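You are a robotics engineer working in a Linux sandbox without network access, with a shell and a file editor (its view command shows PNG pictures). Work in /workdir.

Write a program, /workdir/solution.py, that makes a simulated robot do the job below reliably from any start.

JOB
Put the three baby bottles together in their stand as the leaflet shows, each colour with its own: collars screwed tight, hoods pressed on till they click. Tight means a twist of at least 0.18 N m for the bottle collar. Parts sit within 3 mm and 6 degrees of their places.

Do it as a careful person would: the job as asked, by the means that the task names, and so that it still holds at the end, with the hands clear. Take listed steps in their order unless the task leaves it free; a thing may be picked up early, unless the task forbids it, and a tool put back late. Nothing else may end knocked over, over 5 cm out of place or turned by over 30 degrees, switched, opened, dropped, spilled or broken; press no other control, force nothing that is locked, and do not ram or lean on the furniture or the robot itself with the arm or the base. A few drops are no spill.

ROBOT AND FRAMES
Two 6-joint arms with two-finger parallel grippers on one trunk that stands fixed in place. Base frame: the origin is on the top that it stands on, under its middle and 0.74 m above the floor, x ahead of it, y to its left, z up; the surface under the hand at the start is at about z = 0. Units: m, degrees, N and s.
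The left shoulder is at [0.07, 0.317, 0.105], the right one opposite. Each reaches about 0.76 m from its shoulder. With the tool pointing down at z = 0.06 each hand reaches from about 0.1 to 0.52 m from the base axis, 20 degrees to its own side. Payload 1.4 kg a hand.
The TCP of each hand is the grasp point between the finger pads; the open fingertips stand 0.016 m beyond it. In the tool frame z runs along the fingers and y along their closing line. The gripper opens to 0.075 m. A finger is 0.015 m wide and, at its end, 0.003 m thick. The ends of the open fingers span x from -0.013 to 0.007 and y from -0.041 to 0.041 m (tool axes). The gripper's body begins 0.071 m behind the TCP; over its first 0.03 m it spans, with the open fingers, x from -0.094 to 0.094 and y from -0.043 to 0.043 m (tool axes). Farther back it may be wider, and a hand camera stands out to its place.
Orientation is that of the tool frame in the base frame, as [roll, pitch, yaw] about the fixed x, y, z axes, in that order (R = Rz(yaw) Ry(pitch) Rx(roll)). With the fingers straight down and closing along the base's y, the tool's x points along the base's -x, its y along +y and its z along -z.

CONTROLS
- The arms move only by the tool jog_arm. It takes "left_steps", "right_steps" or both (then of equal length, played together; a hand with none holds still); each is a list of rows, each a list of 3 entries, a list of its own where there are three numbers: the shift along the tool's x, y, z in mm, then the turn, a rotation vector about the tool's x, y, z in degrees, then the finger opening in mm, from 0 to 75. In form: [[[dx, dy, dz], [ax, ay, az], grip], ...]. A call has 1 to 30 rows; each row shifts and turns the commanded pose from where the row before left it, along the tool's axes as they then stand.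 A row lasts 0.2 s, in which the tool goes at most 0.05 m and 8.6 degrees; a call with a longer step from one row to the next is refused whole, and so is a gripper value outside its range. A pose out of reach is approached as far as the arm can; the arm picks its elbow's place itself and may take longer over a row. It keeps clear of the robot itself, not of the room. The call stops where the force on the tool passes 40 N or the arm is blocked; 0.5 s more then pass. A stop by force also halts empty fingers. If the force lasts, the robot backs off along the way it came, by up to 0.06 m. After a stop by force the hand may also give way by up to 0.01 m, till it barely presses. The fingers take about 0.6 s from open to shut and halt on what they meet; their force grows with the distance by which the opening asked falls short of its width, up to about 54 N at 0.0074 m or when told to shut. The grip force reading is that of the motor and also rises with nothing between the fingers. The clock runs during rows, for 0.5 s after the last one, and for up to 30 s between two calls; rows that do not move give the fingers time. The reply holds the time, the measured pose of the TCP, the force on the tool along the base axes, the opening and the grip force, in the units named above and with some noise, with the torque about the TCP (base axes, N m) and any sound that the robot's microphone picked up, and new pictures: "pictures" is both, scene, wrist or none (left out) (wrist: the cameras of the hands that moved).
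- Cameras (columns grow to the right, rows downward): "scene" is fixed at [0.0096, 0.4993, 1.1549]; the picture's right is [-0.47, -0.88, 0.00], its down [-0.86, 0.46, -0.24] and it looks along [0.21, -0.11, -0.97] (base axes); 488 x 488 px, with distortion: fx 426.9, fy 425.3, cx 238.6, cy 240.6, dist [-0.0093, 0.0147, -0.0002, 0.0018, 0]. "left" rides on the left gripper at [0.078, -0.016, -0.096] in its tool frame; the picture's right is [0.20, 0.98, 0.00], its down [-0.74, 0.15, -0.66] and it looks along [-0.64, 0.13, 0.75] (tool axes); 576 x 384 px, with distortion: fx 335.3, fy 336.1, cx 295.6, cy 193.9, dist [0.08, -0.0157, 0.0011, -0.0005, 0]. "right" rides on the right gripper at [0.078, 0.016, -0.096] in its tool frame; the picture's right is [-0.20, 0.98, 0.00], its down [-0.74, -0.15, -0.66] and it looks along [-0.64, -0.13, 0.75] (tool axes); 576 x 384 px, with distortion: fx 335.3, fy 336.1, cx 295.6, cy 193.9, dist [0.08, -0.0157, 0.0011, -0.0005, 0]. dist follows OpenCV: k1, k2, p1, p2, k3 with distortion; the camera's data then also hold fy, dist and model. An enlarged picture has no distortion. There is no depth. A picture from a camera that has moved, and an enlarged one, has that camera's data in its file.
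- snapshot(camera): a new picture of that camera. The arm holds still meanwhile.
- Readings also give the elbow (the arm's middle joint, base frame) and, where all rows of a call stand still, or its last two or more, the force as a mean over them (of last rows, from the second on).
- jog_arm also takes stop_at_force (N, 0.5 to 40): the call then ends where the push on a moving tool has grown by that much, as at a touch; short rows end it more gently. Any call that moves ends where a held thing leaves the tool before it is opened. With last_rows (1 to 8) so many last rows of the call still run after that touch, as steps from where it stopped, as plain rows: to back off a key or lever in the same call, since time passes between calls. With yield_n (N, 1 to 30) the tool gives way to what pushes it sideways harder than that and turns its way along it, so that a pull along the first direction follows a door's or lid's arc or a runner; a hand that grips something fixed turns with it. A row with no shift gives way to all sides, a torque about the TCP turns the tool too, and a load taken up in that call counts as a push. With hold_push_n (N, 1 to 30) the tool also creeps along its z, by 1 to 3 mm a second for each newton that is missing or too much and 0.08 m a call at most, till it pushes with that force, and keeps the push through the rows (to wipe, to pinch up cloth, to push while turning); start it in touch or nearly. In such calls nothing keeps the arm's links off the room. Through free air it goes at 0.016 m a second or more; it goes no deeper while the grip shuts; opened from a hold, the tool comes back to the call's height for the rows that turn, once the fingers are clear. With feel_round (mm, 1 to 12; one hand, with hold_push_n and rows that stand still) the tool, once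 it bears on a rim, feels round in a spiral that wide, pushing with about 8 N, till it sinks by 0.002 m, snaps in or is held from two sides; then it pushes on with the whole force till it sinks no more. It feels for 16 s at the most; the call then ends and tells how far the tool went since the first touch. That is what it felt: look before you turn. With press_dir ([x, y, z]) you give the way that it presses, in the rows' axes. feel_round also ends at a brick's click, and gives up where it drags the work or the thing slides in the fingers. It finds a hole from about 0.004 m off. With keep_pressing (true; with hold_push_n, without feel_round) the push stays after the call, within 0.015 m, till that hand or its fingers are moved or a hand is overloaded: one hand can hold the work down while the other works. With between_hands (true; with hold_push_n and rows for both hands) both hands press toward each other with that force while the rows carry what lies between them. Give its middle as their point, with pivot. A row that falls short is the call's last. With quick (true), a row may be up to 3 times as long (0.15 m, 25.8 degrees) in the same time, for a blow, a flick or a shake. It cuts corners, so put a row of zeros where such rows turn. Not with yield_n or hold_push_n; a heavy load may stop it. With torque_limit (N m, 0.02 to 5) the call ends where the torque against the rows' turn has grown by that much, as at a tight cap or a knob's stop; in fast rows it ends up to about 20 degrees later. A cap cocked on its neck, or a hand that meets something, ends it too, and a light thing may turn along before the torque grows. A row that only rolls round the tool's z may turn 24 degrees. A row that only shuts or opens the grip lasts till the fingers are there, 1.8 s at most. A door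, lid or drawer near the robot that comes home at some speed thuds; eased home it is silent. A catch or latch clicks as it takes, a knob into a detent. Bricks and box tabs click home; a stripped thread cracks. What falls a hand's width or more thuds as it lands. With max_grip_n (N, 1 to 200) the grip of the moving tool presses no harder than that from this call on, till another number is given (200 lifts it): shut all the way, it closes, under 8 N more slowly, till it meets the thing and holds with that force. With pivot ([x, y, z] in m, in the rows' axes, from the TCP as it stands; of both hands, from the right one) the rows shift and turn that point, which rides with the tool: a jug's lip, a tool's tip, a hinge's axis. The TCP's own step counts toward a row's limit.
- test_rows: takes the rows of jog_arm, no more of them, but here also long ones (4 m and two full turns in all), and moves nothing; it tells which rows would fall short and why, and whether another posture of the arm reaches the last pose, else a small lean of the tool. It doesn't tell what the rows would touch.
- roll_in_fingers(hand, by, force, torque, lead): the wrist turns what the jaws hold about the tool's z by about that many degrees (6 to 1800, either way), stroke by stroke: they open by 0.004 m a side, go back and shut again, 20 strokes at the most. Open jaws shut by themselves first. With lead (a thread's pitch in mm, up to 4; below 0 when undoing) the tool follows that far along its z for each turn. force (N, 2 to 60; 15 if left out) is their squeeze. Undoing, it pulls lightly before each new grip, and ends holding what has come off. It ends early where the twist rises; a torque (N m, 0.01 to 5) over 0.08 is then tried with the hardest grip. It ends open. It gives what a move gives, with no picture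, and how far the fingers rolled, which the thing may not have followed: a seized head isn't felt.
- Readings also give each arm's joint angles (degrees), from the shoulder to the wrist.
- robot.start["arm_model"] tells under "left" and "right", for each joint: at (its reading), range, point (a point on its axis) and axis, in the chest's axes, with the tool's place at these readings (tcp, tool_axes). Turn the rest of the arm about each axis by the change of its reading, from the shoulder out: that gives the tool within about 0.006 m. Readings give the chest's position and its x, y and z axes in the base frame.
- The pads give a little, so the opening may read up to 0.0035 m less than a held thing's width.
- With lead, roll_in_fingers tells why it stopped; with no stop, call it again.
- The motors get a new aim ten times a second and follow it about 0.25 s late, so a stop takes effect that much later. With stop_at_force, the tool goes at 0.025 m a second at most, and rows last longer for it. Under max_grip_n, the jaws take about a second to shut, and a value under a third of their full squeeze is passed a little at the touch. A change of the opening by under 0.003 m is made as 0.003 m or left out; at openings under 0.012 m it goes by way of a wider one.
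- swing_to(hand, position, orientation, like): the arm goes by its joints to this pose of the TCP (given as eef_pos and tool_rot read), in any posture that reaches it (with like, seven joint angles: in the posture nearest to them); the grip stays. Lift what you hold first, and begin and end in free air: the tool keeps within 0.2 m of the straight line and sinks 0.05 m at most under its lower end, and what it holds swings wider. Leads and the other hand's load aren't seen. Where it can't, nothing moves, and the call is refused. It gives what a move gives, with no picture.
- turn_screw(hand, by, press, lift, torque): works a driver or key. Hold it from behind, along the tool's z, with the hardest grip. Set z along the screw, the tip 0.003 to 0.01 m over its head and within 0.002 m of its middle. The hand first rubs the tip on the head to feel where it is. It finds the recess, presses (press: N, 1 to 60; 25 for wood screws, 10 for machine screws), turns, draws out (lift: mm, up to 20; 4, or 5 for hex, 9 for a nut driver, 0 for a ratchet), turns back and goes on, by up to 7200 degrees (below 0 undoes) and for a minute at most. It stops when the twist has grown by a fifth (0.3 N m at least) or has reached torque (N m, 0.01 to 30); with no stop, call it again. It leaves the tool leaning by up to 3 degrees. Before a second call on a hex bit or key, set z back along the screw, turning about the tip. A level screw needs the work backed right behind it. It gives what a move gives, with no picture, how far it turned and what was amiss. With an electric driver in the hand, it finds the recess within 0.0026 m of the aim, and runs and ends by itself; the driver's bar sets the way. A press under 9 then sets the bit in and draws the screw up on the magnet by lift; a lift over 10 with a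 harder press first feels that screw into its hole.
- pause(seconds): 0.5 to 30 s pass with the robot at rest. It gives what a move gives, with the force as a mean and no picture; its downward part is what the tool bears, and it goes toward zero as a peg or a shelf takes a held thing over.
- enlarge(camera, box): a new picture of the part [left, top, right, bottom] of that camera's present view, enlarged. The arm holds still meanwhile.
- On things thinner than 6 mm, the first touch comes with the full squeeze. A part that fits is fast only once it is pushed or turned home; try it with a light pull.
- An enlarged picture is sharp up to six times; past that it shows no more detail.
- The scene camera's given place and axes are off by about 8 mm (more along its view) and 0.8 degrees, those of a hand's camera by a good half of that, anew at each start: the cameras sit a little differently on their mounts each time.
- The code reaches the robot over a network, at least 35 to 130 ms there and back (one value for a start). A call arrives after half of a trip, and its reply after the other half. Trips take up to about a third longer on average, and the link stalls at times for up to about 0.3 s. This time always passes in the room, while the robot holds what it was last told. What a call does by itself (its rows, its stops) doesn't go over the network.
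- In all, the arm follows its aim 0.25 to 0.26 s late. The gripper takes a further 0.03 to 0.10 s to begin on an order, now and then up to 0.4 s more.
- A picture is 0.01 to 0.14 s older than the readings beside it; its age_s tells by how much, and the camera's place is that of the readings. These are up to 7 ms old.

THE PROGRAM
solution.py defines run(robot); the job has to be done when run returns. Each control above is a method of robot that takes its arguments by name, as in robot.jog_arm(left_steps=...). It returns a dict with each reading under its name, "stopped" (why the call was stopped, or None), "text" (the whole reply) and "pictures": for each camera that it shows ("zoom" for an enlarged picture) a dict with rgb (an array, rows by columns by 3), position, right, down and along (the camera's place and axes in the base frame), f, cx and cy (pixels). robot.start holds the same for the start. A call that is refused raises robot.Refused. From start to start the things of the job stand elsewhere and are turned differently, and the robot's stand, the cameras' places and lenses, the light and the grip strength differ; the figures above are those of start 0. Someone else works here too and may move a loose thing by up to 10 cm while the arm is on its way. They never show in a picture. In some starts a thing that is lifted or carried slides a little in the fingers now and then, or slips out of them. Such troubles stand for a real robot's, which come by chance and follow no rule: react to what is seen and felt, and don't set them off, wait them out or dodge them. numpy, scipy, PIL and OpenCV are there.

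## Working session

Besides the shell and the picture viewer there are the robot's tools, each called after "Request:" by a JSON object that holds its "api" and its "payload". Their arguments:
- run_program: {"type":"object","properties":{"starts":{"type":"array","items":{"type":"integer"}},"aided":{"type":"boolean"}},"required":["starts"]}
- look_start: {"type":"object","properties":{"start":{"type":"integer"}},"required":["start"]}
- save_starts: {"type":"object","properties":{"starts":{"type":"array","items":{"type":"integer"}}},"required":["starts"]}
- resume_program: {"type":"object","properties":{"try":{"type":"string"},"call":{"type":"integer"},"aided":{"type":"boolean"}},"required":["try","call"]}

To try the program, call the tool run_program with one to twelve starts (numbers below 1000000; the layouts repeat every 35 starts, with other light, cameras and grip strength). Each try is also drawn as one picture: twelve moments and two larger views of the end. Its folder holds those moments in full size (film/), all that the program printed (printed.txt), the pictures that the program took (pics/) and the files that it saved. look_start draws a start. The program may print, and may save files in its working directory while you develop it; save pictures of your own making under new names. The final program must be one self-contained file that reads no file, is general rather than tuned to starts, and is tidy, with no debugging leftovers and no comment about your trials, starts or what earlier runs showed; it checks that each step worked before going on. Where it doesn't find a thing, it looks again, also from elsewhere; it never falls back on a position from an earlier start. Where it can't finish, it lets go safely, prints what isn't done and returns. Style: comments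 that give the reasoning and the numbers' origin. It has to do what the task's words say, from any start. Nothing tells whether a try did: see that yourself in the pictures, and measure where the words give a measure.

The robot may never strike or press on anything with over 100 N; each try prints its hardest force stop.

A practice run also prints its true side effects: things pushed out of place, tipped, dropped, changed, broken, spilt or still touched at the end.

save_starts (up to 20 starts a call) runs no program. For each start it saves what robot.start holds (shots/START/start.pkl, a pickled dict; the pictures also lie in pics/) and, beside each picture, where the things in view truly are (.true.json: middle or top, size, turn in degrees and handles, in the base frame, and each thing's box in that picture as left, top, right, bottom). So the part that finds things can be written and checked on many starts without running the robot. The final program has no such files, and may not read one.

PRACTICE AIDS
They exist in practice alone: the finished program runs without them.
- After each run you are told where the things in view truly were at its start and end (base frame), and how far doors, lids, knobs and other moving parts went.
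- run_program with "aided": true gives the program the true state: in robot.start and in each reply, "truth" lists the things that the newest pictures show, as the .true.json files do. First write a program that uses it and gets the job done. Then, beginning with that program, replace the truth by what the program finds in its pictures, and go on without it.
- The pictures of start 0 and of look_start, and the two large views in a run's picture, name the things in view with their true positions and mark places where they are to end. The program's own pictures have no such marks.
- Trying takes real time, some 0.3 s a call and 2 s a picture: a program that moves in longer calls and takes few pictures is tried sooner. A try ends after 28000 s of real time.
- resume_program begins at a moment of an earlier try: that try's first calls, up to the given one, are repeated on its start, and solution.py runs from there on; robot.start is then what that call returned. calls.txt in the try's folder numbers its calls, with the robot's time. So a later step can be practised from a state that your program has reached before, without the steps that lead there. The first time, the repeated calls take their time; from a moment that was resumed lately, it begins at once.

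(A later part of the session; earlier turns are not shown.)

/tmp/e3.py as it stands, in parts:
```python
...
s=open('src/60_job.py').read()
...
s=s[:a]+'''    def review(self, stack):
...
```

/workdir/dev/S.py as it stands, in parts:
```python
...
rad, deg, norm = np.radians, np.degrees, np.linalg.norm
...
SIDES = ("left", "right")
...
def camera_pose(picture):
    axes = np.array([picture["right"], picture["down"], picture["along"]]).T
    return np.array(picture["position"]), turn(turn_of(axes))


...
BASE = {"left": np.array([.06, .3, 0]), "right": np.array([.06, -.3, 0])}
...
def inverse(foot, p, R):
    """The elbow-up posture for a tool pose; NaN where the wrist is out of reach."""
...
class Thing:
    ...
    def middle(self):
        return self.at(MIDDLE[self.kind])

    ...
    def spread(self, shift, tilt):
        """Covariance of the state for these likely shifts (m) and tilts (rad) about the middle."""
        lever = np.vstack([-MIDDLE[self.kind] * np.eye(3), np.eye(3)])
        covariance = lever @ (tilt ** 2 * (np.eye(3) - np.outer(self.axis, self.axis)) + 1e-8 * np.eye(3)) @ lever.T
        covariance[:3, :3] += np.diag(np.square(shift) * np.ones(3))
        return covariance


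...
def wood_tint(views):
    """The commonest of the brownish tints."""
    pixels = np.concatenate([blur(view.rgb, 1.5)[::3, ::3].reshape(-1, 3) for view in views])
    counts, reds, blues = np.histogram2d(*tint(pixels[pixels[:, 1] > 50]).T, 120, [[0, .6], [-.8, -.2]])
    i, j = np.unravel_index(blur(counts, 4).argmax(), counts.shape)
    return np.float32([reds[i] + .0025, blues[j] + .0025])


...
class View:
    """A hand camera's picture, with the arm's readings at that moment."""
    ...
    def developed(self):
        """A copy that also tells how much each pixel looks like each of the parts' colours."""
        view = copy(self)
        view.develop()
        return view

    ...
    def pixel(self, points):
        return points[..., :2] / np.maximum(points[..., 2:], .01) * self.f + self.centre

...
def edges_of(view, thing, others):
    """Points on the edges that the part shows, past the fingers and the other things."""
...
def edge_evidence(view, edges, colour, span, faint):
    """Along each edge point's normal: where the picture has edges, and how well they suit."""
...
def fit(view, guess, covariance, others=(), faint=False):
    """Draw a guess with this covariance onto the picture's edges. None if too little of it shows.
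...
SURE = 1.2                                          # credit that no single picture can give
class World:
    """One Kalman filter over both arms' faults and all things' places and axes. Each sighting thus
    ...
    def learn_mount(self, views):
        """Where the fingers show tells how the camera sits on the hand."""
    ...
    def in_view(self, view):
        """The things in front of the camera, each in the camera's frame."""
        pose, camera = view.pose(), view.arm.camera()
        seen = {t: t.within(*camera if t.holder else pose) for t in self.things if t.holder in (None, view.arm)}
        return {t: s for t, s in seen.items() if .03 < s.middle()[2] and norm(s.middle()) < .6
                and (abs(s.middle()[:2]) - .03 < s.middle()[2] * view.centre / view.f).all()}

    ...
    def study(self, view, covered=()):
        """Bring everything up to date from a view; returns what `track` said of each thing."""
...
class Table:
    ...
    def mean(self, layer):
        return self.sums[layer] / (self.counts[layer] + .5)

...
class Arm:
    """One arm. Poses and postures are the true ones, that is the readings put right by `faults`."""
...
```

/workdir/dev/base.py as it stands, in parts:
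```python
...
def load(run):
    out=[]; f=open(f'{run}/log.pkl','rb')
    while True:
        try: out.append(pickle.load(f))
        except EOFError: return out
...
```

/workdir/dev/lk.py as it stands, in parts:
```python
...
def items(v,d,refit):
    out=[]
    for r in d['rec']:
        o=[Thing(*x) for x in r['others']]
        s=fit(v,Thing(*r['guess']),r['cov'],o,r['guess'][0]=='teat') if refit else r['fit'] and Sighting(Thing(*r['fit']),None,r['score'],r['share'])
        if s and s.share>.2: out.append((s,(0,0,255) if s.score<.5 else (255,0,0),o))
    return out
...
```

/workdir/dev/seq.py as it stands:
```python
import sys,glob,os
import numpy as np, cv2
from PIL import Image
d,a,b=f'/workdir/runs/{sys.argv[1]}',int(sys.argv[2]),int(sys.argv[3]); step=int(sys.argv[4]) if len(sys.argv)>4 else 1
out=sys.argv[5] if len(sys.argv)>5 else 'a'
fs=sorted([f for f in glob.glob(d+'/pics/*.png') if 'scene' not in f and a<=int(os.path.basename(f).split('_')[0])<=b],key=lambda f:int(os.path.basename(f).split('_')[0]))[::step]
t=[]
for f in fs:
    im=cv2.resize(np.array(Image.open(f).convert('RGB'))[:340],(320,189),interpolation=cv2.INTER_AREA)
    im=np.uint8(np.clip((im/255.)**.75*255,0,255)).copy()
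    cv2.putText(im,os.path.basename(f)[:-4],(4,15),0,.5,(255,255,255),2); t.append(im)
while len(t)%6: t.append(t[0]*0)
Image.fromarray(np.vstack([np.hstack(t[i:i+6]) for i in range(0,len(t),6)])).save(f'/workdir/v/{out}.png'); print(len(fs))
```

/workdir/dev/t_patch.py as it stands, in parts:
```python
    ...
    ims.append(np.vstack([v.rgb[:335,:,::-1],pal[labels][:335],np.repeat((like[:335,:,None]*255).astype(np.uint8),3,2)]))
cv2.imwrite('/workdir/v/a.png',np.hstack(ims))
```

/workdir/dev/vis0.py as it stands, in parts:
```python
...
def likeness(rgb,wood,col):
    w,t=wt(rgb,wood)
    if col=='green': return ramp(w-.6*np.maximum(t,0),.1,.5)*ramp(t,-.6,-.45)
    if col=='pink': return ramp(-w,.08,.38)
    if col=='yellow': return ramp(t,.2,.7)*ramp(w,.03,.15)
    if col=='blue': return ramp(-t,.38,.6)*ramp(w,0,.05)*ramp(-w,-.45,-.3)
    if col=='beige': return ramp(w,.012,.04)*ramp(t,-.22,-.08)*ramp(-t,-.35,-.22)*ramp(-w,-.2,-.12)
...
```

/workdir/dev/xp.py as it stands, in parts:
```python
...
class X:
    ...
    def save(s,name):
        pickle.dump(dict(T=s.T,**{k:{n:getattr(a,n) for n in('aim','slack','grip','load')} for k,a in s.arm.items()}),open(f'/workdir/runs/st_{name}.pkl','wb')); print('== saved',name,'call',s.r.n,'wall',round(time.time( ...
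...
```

```bash
cd /workdir && cat src/45_arm.py; cat dev/wrap.py; cat runs/064_start2113/pics/044_right.json
```

```text
# ------------------------------------------------------------------------------ driving an arm

# Measured on the joints: their stiffness (N m/rad), how far friction makes each trail its aim
# (a little under the mean, so as never to overdo it), and the most that it is off in free air.
STIFFNESS = np.array([350, 350, 350, 20, 12, 10])
FRICTION = rad([.03, .13, .1, .42, .36, .44])
SLOP = rad([.7, .8, 1, 1.4, 1, 1.1])


class Arm:
    """One arm. Poses and postures are the true ones, that is the readings put right by `faults`."""

    def __init__(self, robot, side):
        self.robot, self.side = robot, side
        self.faults = np.zeros(len(FAULT_SPREAD))
        self.faults[PLAY] = USUAL_PLAY
        self.slack = np.zeros(6)                    # which flank of its play each joint rests on
        self.drag = np.zeros(6)                     # which way its motor pulls against friction
        self.grip, self.heard, self.halt, self.wood = OPEN, "", None, None
        self.load, self.gripped = None, None        # the held part, and its pose when it was gripped
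        self.goal, self.shunned = None, []          # the posture that it works at, and those that led to trouble
        self.barred = []                            # postures at which its guard or a collision has stopped it
        self.read(robot.start)
        self.aim = self.motors.copy()               # the posture that the motors were last given
        p, R = forward(BASE[side], self.motors)
        place, axes = camera_pose(robot.start["pictures"][side])
        self.mount = R.T @ (place - p), R.T @ axes

    def read(self, reply):
        self.reply = reply
        self.heard += str(reply.get("heard") or "")
        j = self.reading("joint angles")
        self.motors = rad([j[0], j[1], j[3], j[4], j[5] - 90, j[6]])
        if self.side == "left":
            self.motors *= [-1, 1, 1, 1, -1, -1]
        # The pose is given more finely than the joint angles are.
        fine = inverse(BASE[self.side], self.reading("eef_pos"),
                       Rotation.from_euler("xyz", rad(self.reading("tool_rot"))).as_matrix())
        if abs(fine - self.motors).max() < .003:
            self.motors = fine
        self.opening = float(self.reading("opening"))

    def reading(self, name):
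        return np.array(self.reply[f"{self.side}_{name}"])

    def posture(self):
        return self.motors + joint_error(self.motors, self.slack, self.faults)

    def foot(self, faults=None):
        return BASE[self.side] + (self.faults if faults is None else faults)[..., FOOT]

    def pose(self):
        return forward(self.foot(), self.posture())

    def camera(self, faults=None):
        """The camera's true place and axes on the tool."""
        faults = self.faults if faults is None else faults
        return self.mount[0] + faults[..., MOUNT_SHIFT], turn(faults[..., MOUNT_TURN]) @ self.mount[1]

    def snapshot(self):
        return View(self, self.robot.snapshot(camera=self.side)["pictures"][self.side])

    def motors_for(self, q):
        return q - joint_error(q - self.faults[OFFSET], 0, self.faults)

    def leeway(self, q):
        """How far (rad) each posture of a stack is from the ends of the joints; -1 if there is none."""
        m = q - self.faults[OFFSET]
        room = np.minimum(m - LOWEST[self.side], HIGHEST[self.side] - m)
        room[..., 2] = np.minimum(room[..., 2], m[..., 2] - FOREARM_BEND - rad(12))     # arm stretched
        return np.nan_to_num(room.min(-1), nan=-1)

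    def bars(self, q):
        """Which postures of a stack are near one at which it has been stopped."""
        return (norm(q[..., None, :] - np.reshape(self.barred, (-1, 6)), axis=-1) < .3).any(-1)

    def balls(self):
        return hand_balls(self.side, max(self.opening, self.grip), self.load)

    def play(self, aims, rest=2, **options):
        """Send the motors through these postures; True if nothing stopped them."""
        way, before = [self.aim], self.motors
        for aim in aims:
            if np.isnan(aim).any():
                raise Trouble(f"the {self.side} arm does not reach")
            way += list(steps_between(way[-1], aim, .048, rad(8.3)))
        way = np.array(way + rest * way[-1:])
        p, R = forward(0, way)
        back = R[:-1].swapaxes(1, 2)
        rows = [[shift.tolist(), angle.tolist(), 1000 * self.grip] for shift, angle in
                zip(1000 * apply(back, np.diff(p, axis=0)), deg(turn_of(back @ R[1:])))]
        for first in range(0, len(rows), 30):
            try:
                self.read(self.robot.jog_arm(**{f"{self.side}_steps": rows[first:first + 30]}, **options))
            except self.robot.Refused as refusal:
                self.aim = way[first]
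                raise Trouble(f"the robot refused a move: {refusal}")
            self.halt = self.reply["stopped"] or "out of reach" * ("out of reach" in self.reply["text"])
            if self.halt:
                break
        if "row's line" in self.halt:               # after a touch the aim stays on the way, else it is the posture
            way = np.linspace(way[:-1], way[1:], 16, axis=1).reshape(-1, 6)
            way = way[:1 + norm(forward(0, way)[0] - forward(0, self.motors)[0], axis=1).argmin()]
        elif self.halt:
            way = self.motors[None]
        for step in np.diff(way, axis=0):
            self.drag = np.clip(self.drag + step / FRICTION, -1, 1)
        self.aim, self.drag = way[-1], self.drag * (len(way) > 1)
        # A joint rests on the flank that its last sizeable move pushed it to.
        way = np.array([before, *way[1:]])
        for j in range(6):
            far = np.nonzero(abs(way[:, j] - self.motors[j]) > SLOP[j])[0]
            moved = self.motors[j] - way[far[-1] if len(far) else 0, j]
            self.slack[j] = np.clip(self.slack[j] - moved / rad(.12), -1, 1)
        return not self.halt

    def expect(self, through):
        if not through:
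            raise Trouble(f"the {self.side} arm was {self.halt}")

    def follow(self, corners):
        """Go through true postures in free air, each joint straight from one to the next."""
        aims = [self.aim]
        for q in corners:
            aims += list(steps_between(aims[-1], self.motors_for(q), .046, rad(8)))
        # Half steps at both ends keep the start and the stop soft.
        if len(aims) > 3:
            aims = [aims[0], .6 * aims[0] + .4 * aims[1], *aims[1:-1], .3 * aims[-2] + .7 * aims[-1], aims[-1]]
        self.expect(self.play(aims[1:]))
        self.rebase()

    def rebase(self):
        """Rows are steps from an aim that no reading tells, and a stop blurs it. In free air it leads
        the motors by about their friction, so the idea of it is drawn that way."""
        self.aim = self.aim - .6 * (self.aim - self.motors - FRICTION * self.drag)

    def slide(self, p, R, step=.015, **options):
        """Move straight to a pose, `step` in each row; True if nothing stopped it."""
        now, (p0, R0) = self.posture(), self.pose()
        w = turn_of(R @ R0.T)
        t = np.linspace(0, 1, int(max(norm(p - p0) / step, norm(w) / min(6 * step, .12))) + 2)[1:, None]
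        q = inverse(self.foot(), p0 + t * (p - p0), turn(t * w) @ R0)
        if self.leeway(q).min() < -.02:
            raise Trouble(f"the {self.side} arm does not reach")
        # The motors' lag behind their aim is carried along, or the tool would swerve by as much,
        # and a joint that turns back first has to cross its friction and its play.
        lag, sense = self.aim - self.motors_for(now), np.sign(np.diff(q, axis=0, prepend=now[None]))
        crossing = FRICTION * (sense - self.drag) + self.faults[PLAY] * (sense + self.slack)
        lag = lag + t * (np.clip(lag, -SLOP, SLOP) - lag) + crossing * ramp(abs(q - now), rad(.03), rad(.15))
        return self.play(self.motors_for(q) + lag, **options)

    def settle(self, p, R, within=.0009, tries=4):
        """Slide to a pose again and again, till the readings say that the tool is there. Every move
        lands some 0.4 mm off at random, so the height, which matters least, is judged mildly."""
        for _ in range(tries):
            now, R_now = self.pose()
            if norm((now - p) * [1, 1, .4]) < within and norm(turn_of(R_now.T @ R)) < 20 * within:
                break
            self.expect(self.slide(p, R, .012, rest=1))

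    def yielding(self, q, point, force):
        """How far the joints give in these postures while a point on the tool pushes down. Aiming
        beyond by just that makes the push upright; a deeper aim alone would push along the hand."""
        p, R = forward(self.foot(), q)
        return -force * jacobian(self.foot(), q, p + R @ point)[..., 2] / STIFFNESS

    def set_grip(self, opening, force=200):
        """The jaws may begin late and overshoot on rubber, so this waits till they stand still."""
        self.grip = opening
        self.play([], max_grip_n=force)
        for _ in range(3):
            before = self.opening
            if opening > .02 and abs(before - opening) < .002:
                break
            self.play([], rest=1)
            if abs(before - self.opening) < .0005:
                break
"dev wrapper: logs calls, sightings and truth comparisons"
import os,sys,time,traceback,pickle,builtins
import numpy as np
from base import Log
HALF=dict(bottle=.055,vent=.0415,teat=.0185,collar=.0135,hood=.0235,ring=.0115)
def plain(t): return (t.kind,t.colour,t.place.copy(),t.axis.copy(),t.dent.copy())
def instrument(S,r,out,looks):
    np.set_printoptions(precision=2,suppress=True,linewidth=220)
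    import cv2; cv2.setNumThreads(1)
    G={}
    def w(*a): out.write(f'[{r.n} {r.last["time_s"]:.0f}s] '+' '.join(map(str,a))+'\n'); out.flush()
    def pr(*a):
        w(*a)
        if str(a[0]).startswith(('trouble','given','not done')):
            G['troubles']=G.get('troubles',0)+1
            if G['troubles']<3 and str(a[0]).startswith('trouble'): builtins.print(r.n,str(a[0])[9:90])
    S.print=pr
    def truth(t):
        p=t.carried(*t.holder.pose()) if t.holder else t; c=p.at(HALF[t.kind])
        o=[x for x in r.last.get('truth',[]) if x['name'].split()[-1]==t.kind]
        if not o: return ''
        x=min(o,key=lambda x:S.norm(x['centre']-c)); e=(c-x['centre'])*1000
        return f' e({e[0]:.1f},{e[1]:.1f},{e[2]:.1f}) t{S.deg(np.arccos(p.axis[2])):.0f}/{x.get("tilt",0)}' if S.norm(e)<60 else ''
    fit=S.fit; track=S.World.track; study=S.World.study
    def fit_(view,guess,cov,others=(),*a):
        s=fit(view,guess,cov,others,*a); G.setdefault('fits',[]).append((guess,s,others)); G.setdefault('covs',[]).append(cov); return s
    def track_(self,view,thing):
        G['fits']=[]; G['covs']=[]; s=track(self,view,thing); G['seen'].append((thing,s,*G['fits'][0])); g,f,o=G['fits'][0]
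        G['rec'].append(dict(guess=plain(g),cov=G['covs'][0],fit=f and plain(f.thing),score=f and f.score,share=f and f.share,others=[plain(x) for x in o],res=s,held=bool(thing.holder),seated=thing.seated)); return s
    def study_(self,view,*a):
        G['seen']=[]; G['rec']=[]; before=list(self.things); shown=study(self,view,*a); f=sys._getframe(1); names=[]
        while f and len(names)<4 and f.f_code.co_name not in('assemble','run'): names.append(f.f_code.co_name); f=f.f_back
        w('  look',view.arm.side[0],view.n if view.n!=r.n else '','<'.join([x for x in names[1:] if x not in('g','add_part')][:2]),' '.join(f'{t.colour[0]}{t.kind[0]}{"*"*bool(t.holder)}{s.score*100:.0f}/{s.share*10:.0f}{"" if sc else "!" if sc==0 else "?"}'+(truth(t) if (t.holder or t is G.get("part") or t is G.get("top")) and t in self.things else '') for t,sc,g,s,o in G['seen'] if s and s.share>.25),
          *[f'+{t}{t.middle()}' for t in self.things if t not in before],*[f'-{t}' for t in before if t not in self.things])
        a=view.arm; pickle.dump(dict(n=view.n,side=a.side,faults=a.faults,mount=a.mount,wood=a.wood,motors=view.motors,slack=view.slack,opening=view.opening,rec=G['rec'],where=names[1:],things=[(plain(t),t.holder and t.holder.side,t.seated,t.credit) for t in self.things]),looks); looks.flush()
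        return shown
    vi=S.View.__init__
    def vi_(self,*a): vi(self,*a); self.n=r.n
    S.View.__init__=vi_
    play=S.Arm.play
    def play_(self,aims,*a,**k):
        aims=list(aims); rec=dict(side=self.side,n=r.n+1,aim0=self.aim.copy(),m0=self.motors.copy(),aims=np.array(aims),k=k,by=sys._getframe(1).f_code.co_name,rest=k.get('rest',2))
        x=play(self,aims,*a,**k); rec.update(aim1=self.aim.copy(),m1=self.motors.copy(),ok=x,F=self.reading('ft_force')); pickle.dump(rec,plays); plays.flush()
        if 'torque_limit' in k: w('  turn F',rec['F'],'T',self.reading('ft_torque'),'STOP'*('torque' in self.halt) or self.halt[:60],self.heard[-40:])
        if rec['by']=='push_down' and k.get('rest')==3: w('  press F',rec['F'],self.halt[:60],self.heard[-40:])
        return x
    S.Arm.play=play_; plays=open(os.path.dirname(os.path.abspath(looks.name))+'/plays.pkl','wb')
    route=S.route
    def route_(arm,q1,room,*a):
        t=time.process_time(); ok=False
        try: x=route(arm,q1,room,*a); ok=x; return x
        finally:
            t=time.process_time()-t
            if not ok or len(ok)>1: pickle.dump(dict(n=r.n,side=arm.side,q0=arm.posture(),q1=q1,foot=arm.foot(),balls=arm.balls(),faults=arm.faults,room=room.__dict__,way=ok,t=t),open('routes.pkl','ab'))
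    S.route=route_
    S.fit=fit_; S.World.track=track_; S.World.study=study_
    def trace(name,fn):
        f=getattr(S.Job,name)
        def g(self,*a,**k):
            t=time.process_time(); G['job']=self; fn(self,a,None); x=f(self,*a,**k); fn(self,a,(x,time.process_time()-t)); return x
        setattr(S.Job,name,g)
    def cg(s,a,x):
        G['part']=a[0]; G['top']=a[1][-1]
        if x and x[0]: (arm,grip,R,sp),t=x; len(a)>2 or w("grip"+" SNUG"*(sp<.01),a[0],a[0].middle(),'axis',a[0].axis,arm.side,'lean',round(S.lean_of(grip)),'h',round(1000*S.height_of(grip)),'q',S.deg(S.inverse(arm.foot(),*S.tool_for(grip,a[0].place,a[0].axis,R))).round(),f'{t:.1f}s')
    trace('choose_grip',cg)
    trace('choose_push',lambda s,a,x: x and w('nudge',a[0],a[0].middle(),'axis',a[0].axis,x[0][0].side,'from',x[0][2],'to',x[0][3],'z',x[0][1][:,2],f'{x[1]:.1f}s'))
    trace('push_down',lambda s,a,x: x or a[0].seated or w('tap',a[0]))
    trace('back_out',lambda s,a,x: w('back_out',a[0].pose()[0]))
    trace('put',lambda s,a,x: x or w('put',a[0].load,'lean',round(S.lean_of(a[0].load)),'open',a[0].opening,'q',S.deg(S.inverse(a[0].foot(),*S.tool_for(a[0].load,S.seat_of(a[1],a[0].load.kind),S.UP,a[2]))).round()))
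    trace('set_down',lambda s,a,x: x or w('set_down',a[0].load))
    def lg(s,a,x):
        if not x: p,R=a[0].pose(); l=a[0].load; w('let_go off',(p+R@l.place-a[1])*1000,'F',a[0].reading('ft_force'),(a[0].reply['stopped'] or '')[:50])
    trace('let_go',lg)
    def st(s,a,x):
        t=G['part']=s.on_top(a[0])
        if x and t: base=S.base_of(a[0],t.kind); w('sits',bool(x[0]),(t.middle()-base.at(S.HANDLING[t.kind].seat+S.MIDDLE[t.kind]))*1000,'tilt',round(S.deg(np.arccos(t.axis[2])),1))
        elif x: w('sits: gone')
    trace('sitting',st)
    trace('review',lambda s,a,x: w('review',a[0][-1],'done' if x else '',a[0][0].place))
    def cs(s,a,x):
        G['part']=a[0][-1]
        if x: w('stroke',x[0][0].side,round(S.lean_of(x[0][1])),S.deg(x[0][2]))
    trace('choose_stroke',cs)
    trace('survey',lambda s,a,x: x and w('survey',f'{x[1]:.0f}s cpu','leaflet',np.array(s.leaflet),'pegs',np.array(s.pegs).ravel(),'missing',s.world.missing(),len(s.world.things)))
    trace('survey',lambda s,a,x: x and pickle.dump(dict(means=[np.float16(s.table.mean(i)) for i in range(3)],leaflet=s.leaflet,pegs=s.pegs,things=[plain(t) for t in s.world.things]),open('table.pkl','wb')))
    return G
def run(S,robot):
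    r=Log(robot); t0=time.time(); out=open('trace.txt','w'); G=instrument(S,r,out,open('looks.pkl','wb'))
    try: S.run(r)
    except Exception: traceback.print_exc(file=out); traceback.print_exc(limit=-3,file=sys.stdout)
    import resource; j=G.get('job'); print('END',j and [j.stage(s) for s in j.stacks.values()],'MB',resource.getrusage(0).ru_maxrss//1024,'troubles',G.get('troubles',0),'calls',r.n,'robot',round(r.last['time_s']),'wall',round(time.time()-t0),'cpu',round(time.process_time()))
{"position": [0.2647, 0.1041, 0.3257], "right": [0.542, 0.6319, 0.554], "down": [0.8151, -0.5559, -0.1634], "along": [0.2047, 0.5401, -0.8164], "f": 335.3, "cx": 295.6, "cy": 193.9, "fy": 336.1, "dist": [0.08, -0.0157, 0.0011, -0.0005, 0], "model": "radial", "age_s": 0.044}
```

```bash
cd /workdir && cat > dev/offline.py <<'E'
"replay the pictures of a final (unlogged) run through the survey's filter"
import sys,os,glob,json,pickle; sys.path.insert(0,'/workdir/dev')
os.environ['OMP_NUM_THREADS']=os.environ['OPENBLAS_NUM_THREADS']='1'
import S
from S import *
from PIL import Image
np.set_printoptions(precision=3,suppress=True,linewidth=200)
def pic(f):
    c=json.load(open(f)); c['rgb']=np.array(Image.open(f[:-4]+'png').convert('RGB')); return c
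class Fake:
    start=pickle.load(open(sorted(glob.glob('/workdir/shots/*/start.pkl'))[0],'rb'))
def views(run,last=10**9):
    arms={k:Arm(Fake,k) for k in SIDES}; V=[]
    for f in sorted(glob.glob(f'/workdir/runs/{run}/pics/*.json'),key=lambda f:int(os.path.basename(f).split('_')[0])):
        n,side=os.path.basename(f)[:-5].split('_'); n=int(n)
        if side=='scene' or n==0 or n>last: continue
        a=arms[side]; c=pic(f); p,R=camera_pose(c); R=R@a.mount[1].T
        m=inverse(BASE[side],p-R@a.mount[0],R); a.slack=-np.sign(m-a.motors)*.7; a.motors=m; a.opening=.075
        v=View(a,c); v.n=n; V.append(v)
    return arms,V
if __name__=='__main__':
    arms,V=views(sys.argv[1],int(sys.argv[2])); W=World(list(arms.values()))
    for k,a in arms.items():
        own=[v for v in V if v.arm is a][:6]; a.wood=wood_tint(own); W.learn_mount(own)
    for v in V:
        b=list(W.things); sh=W.study(v.developed())
        print(v.n,v.arm.side[0],' '.join(f'{t.colour[0]}{t.kind[0]}:{s and round(s,2)}' for t,s in sh.items() if s is not None),'|',*[f'+{t}{t.middle()}' for t in W.things if t not in b],*[f'-{t}' for t in b if t not in W.things],'||',[(str(t),round(t.credit,2)) for t in W.things if t.credit<=SURE or t.kind=='ring'])
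E
python3 dev/offline.py 064_start2113 100 | sed 's/np.float64//g'
```

```text
8 l  | +green ring[0.262 0.286 0.017] +green hood[0.378 0.004 0.018] +pink hood[ 0.371 -0.126  0.015] +pink collar[0.381 0.084 0.009] +yellow collar[0.287 0.044 0.012] || [('green ring', (0.87)), ('green hood', (0.73)), ('pink hood', (0.88)), ('pink collar', (0.91)), ('yellow collar', (0.85))]
11 l pc:0.86 gr:0.78 yc:0.84 gh:0.77 | +pink ring[0.348 0.249 0.012] || [('green ring', (1.5)), ('pink hood', (0.88)), ('pink ring', (0.64))]
13 l pc:0.77 gh:0.88 ph:0.75 | || [('green ring', (1.5)), ('pink ring', (0.64))]
16 l pc:0.79 pr:0.81 | || [('green ring', (1.5)), ('pink ring', (1.45))]
18 l gh:0.82 ph:0.77 yc:0.85 | +green collar[0.157 0.067 0.026] +yellow hood[ 0.096 -0.103  0.032] || [('green ring', (1.5)), ('pink ring', (1.45)), ('green collar', (0.7)), ('yellow hood', (0.67))]
21 l pc:0.54 yc:0.91 gr:0.86 pr:0.75 | || [('green ring', (1.75)), ('pink ring', (2.19)), ('green collar', (0.7)), ('yellow hood', (0.67))]
26 r gh:0.92 ph:0.84 pc:0.91 yc:0.89 | || [('green ring', (1.75)), ('pink ring', (2.19)), ('green collar', (0.7)), ('yellow hood', (0.67))]
29 r gh:0.94 ph:0.91 | || [('green ring', (1.75)), ('pink ring', (2.19)), ('green collar', (0.7)), ('yellow hood', (0.67))]
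31 r gh:0.86 pc:0.88 yc:0.76 gc:0.78 | || [('green ring', (1.75)), ('pink ring', (2.19)), ('yellow hood', (0.67))]
34 r ph:0.89 yh:0.94 | || [('green ring', (1.75)), ('pink ring', (2.19)), ('yellow hood', (1.02))]
36 r gh:0.85 pc:0.82 yc:0.91 pr:0.86 gr:0.76 gc:0.88 | || [('green ring', 2.28), ('pink ring', 2.28), ('yellow hood', (1.02))]
39 r gh:0.92 ph:0.9 pc:0.86 yc:0 | || [('green ring', 2.28), ('yellow collar', (1.08)), ('pink ring', 2.28), ('yellow hood', (1.02))]
41 r gh:0.92 ph:0.92 yc:0.88 | || [('green ring', 2.28), ('pink ring', 2.28), ('yellow hood', (1.02))]
44 r gr:0.85 pr:0.86 | +beige teat[0.263 0.458 0.011] +beige teat[0.341 0.524 0.015] +yellow ring[0.178 0.316 0.005] || [('green ring', 2.28), ('pink ring', 2.28), ('yellow hood', (1.02)), ('beige teat', (0.93)), ('beige teat', (0.92)), ('yellow ring', (0.72))]
46 r gh:0.83 ph:0.83 pc:0.89 pr:0.84 yc:0.87 | || [('green ring', 2.28), ('pink ring', 2.28), ('yellow hood', (1.02)), ('beige teat', (0.93)), ('beige teat', (0.92)), ('yellow ring', (0.72))]
49 r ph:0.88 | || [('green ring', 2.28), ('pink ring', 2.28), ('yellow hood', (1.02)), ('beige teat', (0.93)), ('beige teat', (0.92)), ('yellow ring', (0.72))]
51 r gr:0.92 gh:0.8 pc:0.8 pr:0.73 | || [('green ring', 2.28), ('pink ring', 2.28), ('yellow hood', (1.02)), ('beige teat', (0.93)), ('beige teat', (0.92)), ('yellow ring', (0.72))]
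54 r  | || [('green ring', 2.28), ('pink ring', 2.28), ('yellow hood', (1.02)), ('beige teat', (0.93)), ('beige teat', (0.92)), ('yellow ring', (0.72))]
56 r gr:0.86 gh:0.89 ph:0.9 pc:0.87 yc:0.89 pr:0.74 yh:0.91 | || [('green ring', 2.28), ('pink ring', 2.28), ('beige teat', (0.93)), ('beige teat', (0.92)), ('yellow ring', (0.72))]
61 l gr:0.8 pr:0.87 yr:0.64 bt:0.9 bt:0.95 | || [('green ring', 2.28), ('pink ring', 2.28), ('yellow ring', (1.36))]
64 l gr:0.76 pr:0.71 | || [('green ring', 2.28), ('pink ring', 2.28), ('yellow ring', (1.36))]
67 l gh:0.84 ph:0.82 pc:0.8 yc:0.89 pr:0.81 | || [('green ring', 2.28), ('pink ring', 2.28), ('yellow ring', (1.36))]
69 l  | || [('green ring', 2.28), ('pink ring', 2.28), ('yellow ring', (1.36))]
72 l ph:0.81 | || [('green ring', 2.28), ('pink ring', 2.28), ('yellow ring', (1.36))]
74 l gr:0.88 gh:0.82 ph:0.7 pc:0.74 yc:0.87 gc:0.68 | || [('green ring', 2.28), ('pink ring', 2.28), ('yellow ring', (1.36))]
77 l gr:0.79 pr:0.83 yr:0.67 bt:0.9 | || [('green ring', 2.28), ('pink ring', 2.28), ('yellow ring', (1.56))]
79 l  | || [('green ring', 2.28), ('pink ring', 2.28), ('yellow ring', (1.56))]
82 l ph:0.85 | || [('green ring', 2.28), ('pink ring', 2.28), ('yellow ring', (1.56))]
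84 l gh:0.85 ph:0.88 | || [('green ring', 2.28), ('pink ring', 2.28), ('yellow ring', (1.56))]
86 l gh:0.86 pc:0.75 yc:0.85 pr:0.76 gc:0.71 yh:0.96 | || [('green ring', 2.28), ('pink ring', 2.28), ('yellow ring', (1.56))]
89 l gr:0.83 pr:0.77 yr:0.72 bt:0.96 bt:0.92 | || [('green ring', 2.28), ('pink ring', 2.28), ('yellow ring', (1.83))]
91 l gh:0.94 ph:0.79 pc:0.94 yc:0.87 pr:0.8 gc:0.87 yh:0.89 | || [('green ring', 2.28), ('pink ring', 2.28), ('yellow ring', (1.83))]
```

```bash
cd /workdir && cat > dev/t_ring.py <<'E'
import sys; sys.path.insert(0,'/workdir/dev')
from offline import *
arms,V=views(sys.argv[1],int(sys.argv[2])); W=World(list(arms.values()))
for k,a in arms.items():
    own=[v for v in V if v.arm is a][:6]; a.wood=wood_tint(own); W.learn_mount(own); print(k,a.wood)
tiles=[]
for v in V:
    d=v.developed(); sh=W.study(d)
    for t in W.things:
        if (t.colour,t.kind)==('yellow','ring') and t in W.in_view(d):
            g=W.in_view(d)[t]; oth=[s for x,s in W.in_view(d).items() if x is not t]; s=fit(d,g,g.spread(.002,rad(2)),oth)
            if not s: continue
            e=edges_of(d,s.thing,oth); off,su=edge_evidence(d,e,'yellow',3,False); sc=d.f/s.thing.middle()[2]
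            m=(np.minimum(2*su,1)*(abs(off)<1+.0003*sc)).max(1)
            print(v.n,round(s.score,2),round(s.share,2),'rim',m[e.sorts==0].mean().round(2),e.lengths[e.sorts==0].sum().round(),'crease',m[e.sorts==1].mean().round(2),e.lengths[e.sorts==1].sum().round())
            z=3; u=np.int32(d.pixel(s.thing.middle())); ims=[]
            for im in (d.rgb,np.uint8(255*np.dstack([d.likeness['yellow']]*3))):
                im=cv2.resize(im,None,fx=z,fy=z,interpolation=cv2.INTER_CUBIC)
                for p,k,mm in zip(e.pixels,e.sorts,m): cv2.circle(im,tuple(np.round((p+.5)*z-.5).astype(int).tolist()),2 if k==0 else 1,(0,200,0) if mm>.6 else (255,0,0),-1)
                im=np.pad(im,((300,300),(300,300),(0,0))); ims.append(im[u[1]*z+60:u[1]*z+540,u[0]*z+60:u[0]*z+540])
            if ims[0].shape==(480,480,3): tiles.append(np.vstack(ims))
Image.fromarray(np.hstack(tiles[:5])).save('/workdir/v/a.png')
E
python3 dev/t_ring.py 064_start2113 100
```

```text
left [ 0.198 -0.308]
right [ 0.162 -0.282]
44 0.7 1.0 rim 0.71 346.0 crease 0.57 222.0
61 0.67 1.0 rim 0.7 531.0 crease 0.32 390.0
77 0.67 0.3 rim 0.72 132.0 crease 0.26 113.0
89 0.71 0.37 rim 0.75 253.0 crease 0.47 172.0
```

View /workdir/v/a.png

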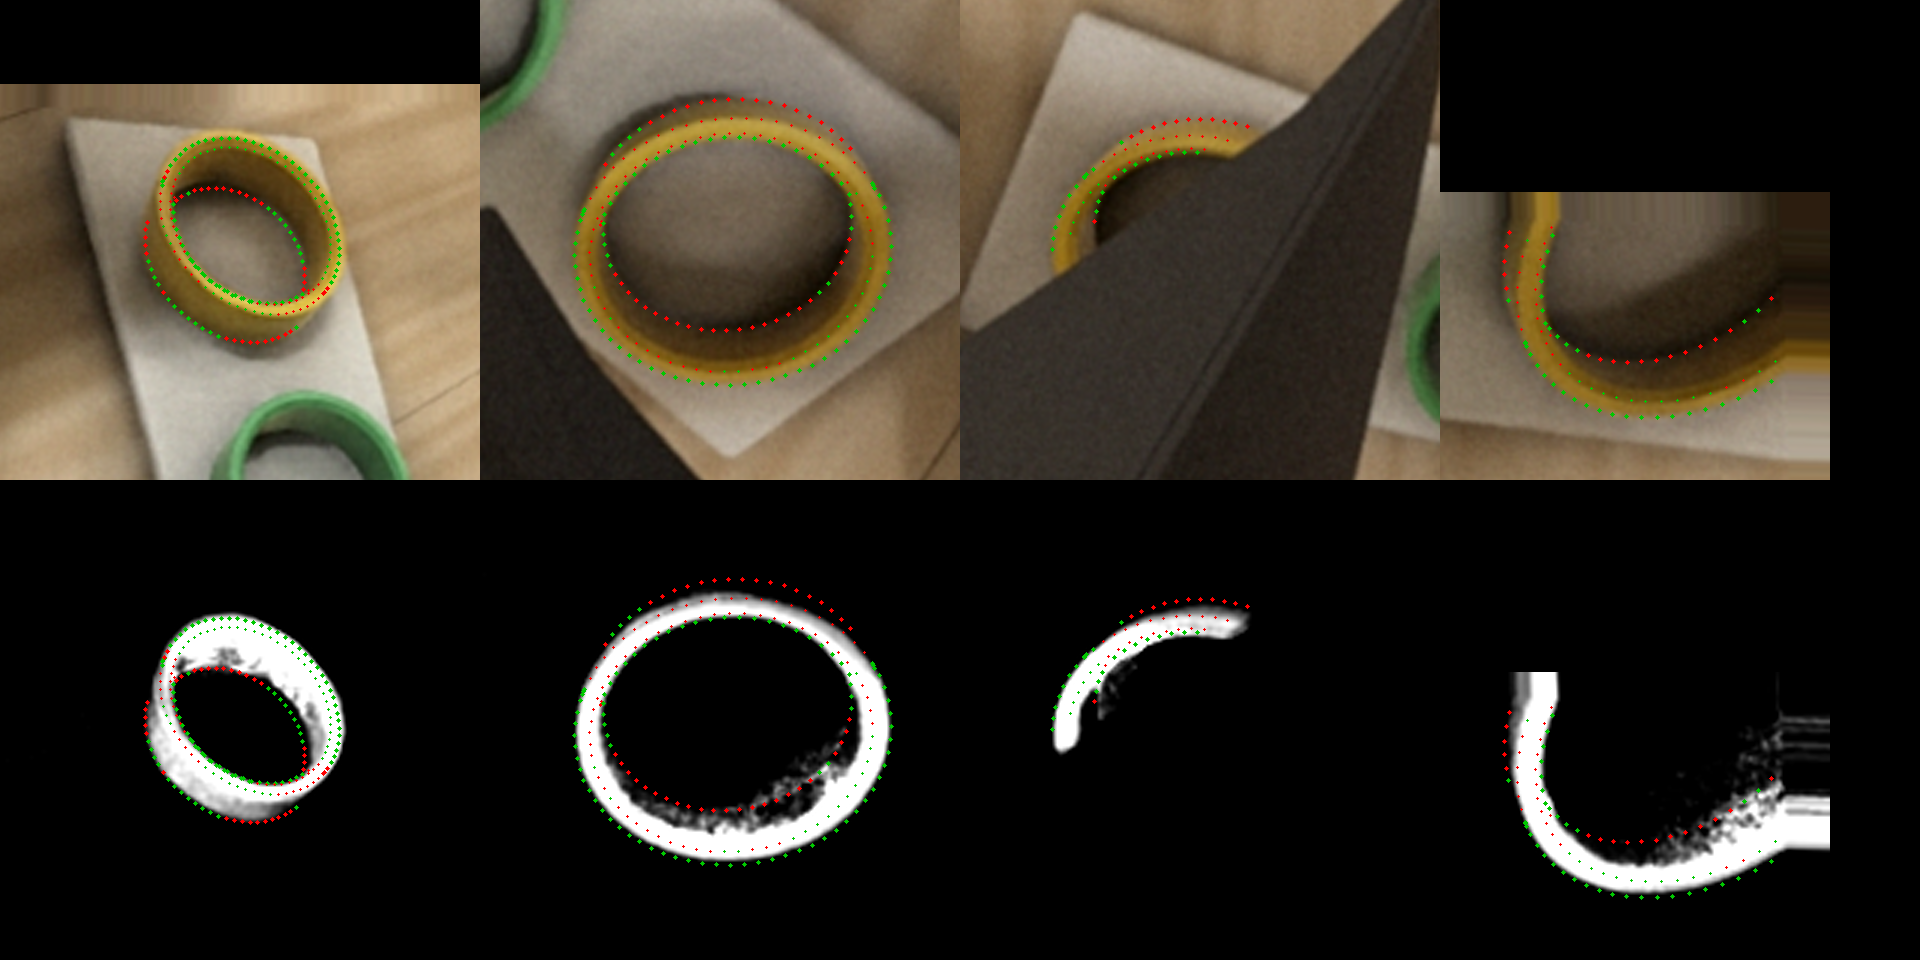

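```bash
cd /workdir && ls -d runs/0{35,38,42,47,52,63,64}_start* | wc -l; df -h /workdir | tail -1; cat > dev/t_best.py <<'E'
import sys; sys.path.insert(0,'/workdir/dev')
from offline import *
cv2.setNumThreads(1)
def one(run):
    fs=sorted(int(os.path.basename(f).split('_')[0]) for f in glob.glob(f'/workdir/runs/{run}/pics/*.json'))
    fs=[n for n in fs if n]
    arms,V=views(run,fs[min(25,len(fs)-1)]); W=World(list(arms.values()))
    for k,a in arms.items():
        own=[v for v in V if v.arm is a][:6]; a.wood=wood_tint(own); W.learn_mount(own)
    H={}
    for i,v in enumerate(V):
        sh=W.study(v.developed())
        for t in W.things:
            h=H.setdefault(t,dict(first=i,scores=[],top=0,sure=None)); h['top']=max(h['top'],t.credit); h['last']=i
            if sh.get(t) is not None: h['scores'].append(round(float(sh[t]),2))
            if t.credit>SURE and h['sure'] is None: h['sure']=i
    return run,[dict(h,kind=t.kind,colour=t.colour,place=t.middle(),best=t.best,alive=t in W.things) for t,h in H.items()]
if __name__=='__main__':
    runs=[os.path.basename(d) for r in ('064','063','052','042','038','035') for d in sorted(glob.glob(f'/workdir/runs/{r}_start*')) if os.path.isdir(d+'/pics')]
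    out=open(f'/tmp/best{sys.argv[1]}.pkl','wb')
    for r in runs[int(sys.argv[1])::2]:
        try: pickle.dump(one(r),out); out.flush()
        except Exception as e: print(r,repr(e))
E
(timeout 560 python3 dev/t_best.py 0 & timeout 560 python3 dev/t_best.py 1; wait); ls -la /tmp/best?.pkl
```

```text
73
/dev/vda        252G   11G   71G  14% /
-rw-r--r-- 1 agent agent 66294 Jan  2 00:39 /tmp/best0.pkl
-rw-r--r-- 1 agent agent 62762 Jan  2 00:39 /tmp/best1.pkl
```

```bash
cd /workdir && cat > dev/t_best2.py <<'E'
import pickle,numpy as np,collections
np.set_printoptions(precision=3,suppress=True,linewidth=200)
R=[]
for k in (0,1):
    f=open(f'/tmp/best{k}.pkl','rb')
    while True:
        try: R.append(pickle.load(f))
        except EOFError: break
print(len(R))
B=collections.defaultdict(list); rows=[]
for run,H in R:
    for h in H:
        if h['alive'] and h['sure'] is not None: B[h['colour'],h['kind']].append(h['best'])
    ring={c:[h for h in H if h['kind']=='ring' and h['colour']==c] for c in ('pink','green','yellow')}
    top=[max(v,key=lambda h:h['top']+h['alive']) for v in ring.values() if v]
    if len(top)==3:
        p=np.array([h['place'] for h in top]); d=1000*np.linalg.norm(p[[0,1,0]]-p[[1,2,2]],axis=1); rows.append(d)
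        s=[h['sure'] for h in top]
        if None in s or max(s)>15: print(run,'sure at',s,'first',[h['first'] for h in top],[round(h['best'],2) for h in top],d)
    else: print(run,'rings',len(top))
    for v in ring.values():
        for h in v:
            if not any(h is t for t in top): print('   other ring',run,h['colour'],h['place'],'top',round(h['top'],2),'best',round(h['best'],2),h['scores'],h['alive'])
rows=np.array(rows); print(rows.mean(0),rows.std(0),rows.min(0),rows.max(0))
for k,v in sorted(B.items()): print(k,len(v),np.percentile(v,[0,2,10,50]))
print('long unproven')
for run,H in R:
    for h in H:
        if h['sure'] is None and h['top']>=1.19: print(run,h['colour'],h['kind'],h['place'],round(h['best'],2),h['scores'],h['alive'])
E
python3 dev/t_best2.py
```

```text
36
   other ring 064_start2065 green [ 0.352  0.283 -0.002] top 0.6 best 0.6 [0.0] False
   other ring 064_start2104 green [0.311 0.23  0.02 ] top 2.17 best 0.88 [0.92, 0.87] False
   other ring 063_start2049 green [0.385 0.196 0.02 ] top 2.28 best 0.81 [0.77, 0.77, 0.78, 0.81] False
   other ring 063_start2051 yellow [ 0.228  0.269 -0.003] top 0.73 best 0.73 [] True
   other ring 063_start2053 pink [0.382 0.071 0.02 ] top 2.28 best 0.79 [0.76, 0.78, 0.83, 0.76, 0.78] False
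   other ring 063_start2053 pink [0.406 0.085 0.003] top 0.59 best 0.59 [] False
   other ring 052_start2036 yellow [ 0.477 -0.046  0.03 ] top 1.12 best 0.7 [0.54, 0.0, 0.0] False
064_start2113 sure at [3, 1, None] first [1, 0, 13] [np.float64(0.86), np.float64(0.93), np.float64(0.7)] [ 87.876  88.369 176.235]
   other ring 052_start2078 pink [ 0.36   0.254 -0.003] top 0.55 best 0.55 [] False
   other ring 052_start2078 yellow [0.176 0.332 0.001] top 0.54 best 0.54 [] True
[ 87.855  87.92  175.772] [0.2   0.28  0.324] [ 87.416  87.258 175.016] [ 88.389  88.407 176.278]
('beige', 'teat') 110 [0.745 0.758 0.863 0.927]
('blue', 'vent') 94 [0.748 0.811 0.855 0.939]
('green', 'bottle') 32 [0.736 0.785 0.85  0.888]
('green', 'collar') 35 [0.742 0.762 0.845 0.892]
('green', 'hood') 35 [0.849 0.876 0.909 0.932]
('green', 'ring') 36 [0.847 0.851 0.884 0.911]
('pink', 'bottle') 31 [0.731 0.755 0.803 0.904]
('pink', 'collar') 35 [0.806 0.832 0.868 0.924]
('pink', 'hood') 36 [0.834 0.842 0.853 0.899]
('pink', 'ring') 36 [0.808 0.823 0.838 0.873]
('yellow', 'bottle') 28 [0.747 0.777 0.845 0.925]
('yellow', 'collar') 36 [0.893 0.894 0.904 0.939]
('yellow', 'hood') 35 [0.805 0.86  0.895 0.912]
('yellow', 'ring') 35 [0.77  0.799 0.871 0.908]
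long unproven
064_start2061 beige teat [0.603 0.095 0.027] 0.56 [0.63, 0.54, 0.66, 0.56] True
063_start2049 pink bottle [0.637 0.514 0.02 ] 0.64 [0.61] True
063_start2051 blue vent [0.328 0.721 0.02 ] 0.67 [0.64, 0.57, 0.83, 0.86, 0.69] True
064_start2113 yellow ring [0.18  0.306 0.019] 0.7 [0.64, 0.67] True
063_start2048 blue vent [0.494 0.449 0.026] 0.53 [0.51, 0.7, 0.68] False
063_start2058 beige teat [0.513 0.3   0.02 ] 0.63 [0.52, 0.51, 0.0, 0.0, 0.61, 0.56] True
052_start2078 pink bottle [0.281 0.799 0.024] 0.69 [0.69, 0.7] True
```

```bash
cd /workdir && python3 dev/seq.py 064_start2060 0 175 1 a;  python3 dev/seq.py 064_start2060 176 330 1 b; python3 dev/seq.py 064_start2060 331 520 1 c; ls runs/064_start2060/film; python3 - <<'E'
import glob,json,os,numpy as np
fs=sorted(glob.glob('/workdir/runs/064_start2060/pics/*_left.json'),key=lambda f:int(os.path.basename(f).split('_')[0]))
for f in fs:
    c=json.load(open(f))
    if c['position'][1]>.6: print(os.path.basename(f),c['position'],c['along'])
E
```

```text
66
49
56
00_0s.png
01_44s.png
02_101s.png
03_157s.png
04_259s.png
05_363s.png
06_553s.png
07_774s.png
08_965s.png
09_1135s.png
10_1402s.png
11_1634s.png
068_left.json [0.1228, 0.616, 0.3084] [0.5941, 0.08, -0.8004]
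103_left.json [0.3121, 0.7184, 0.3074] [0.5353, -0.1974, -0.8213]
194_left.json [0.1245, 0.6157, 0.3047] [0.5963, 0.059, -0.8006]
196_left.json [0.2713, 0.6003, 0.1805] [-0.1902, 0.8037, -0.5639]
199_left.json [0.2716, 0.6014, 0.1121] [-0.1903, 0.7932, -0.5785]
492_left.json [0.0797, 0.7593, 0.2689] [-0.5167, 0.4846, -0.7058]
495_left.json [-0.0618, 0.7269, 0.3112] [-0.036, 0.6022, -0.7976]
497_left.json [0.084, 0.6519, 0.2865] [0.0341, 0.6338, -0.7728]
```

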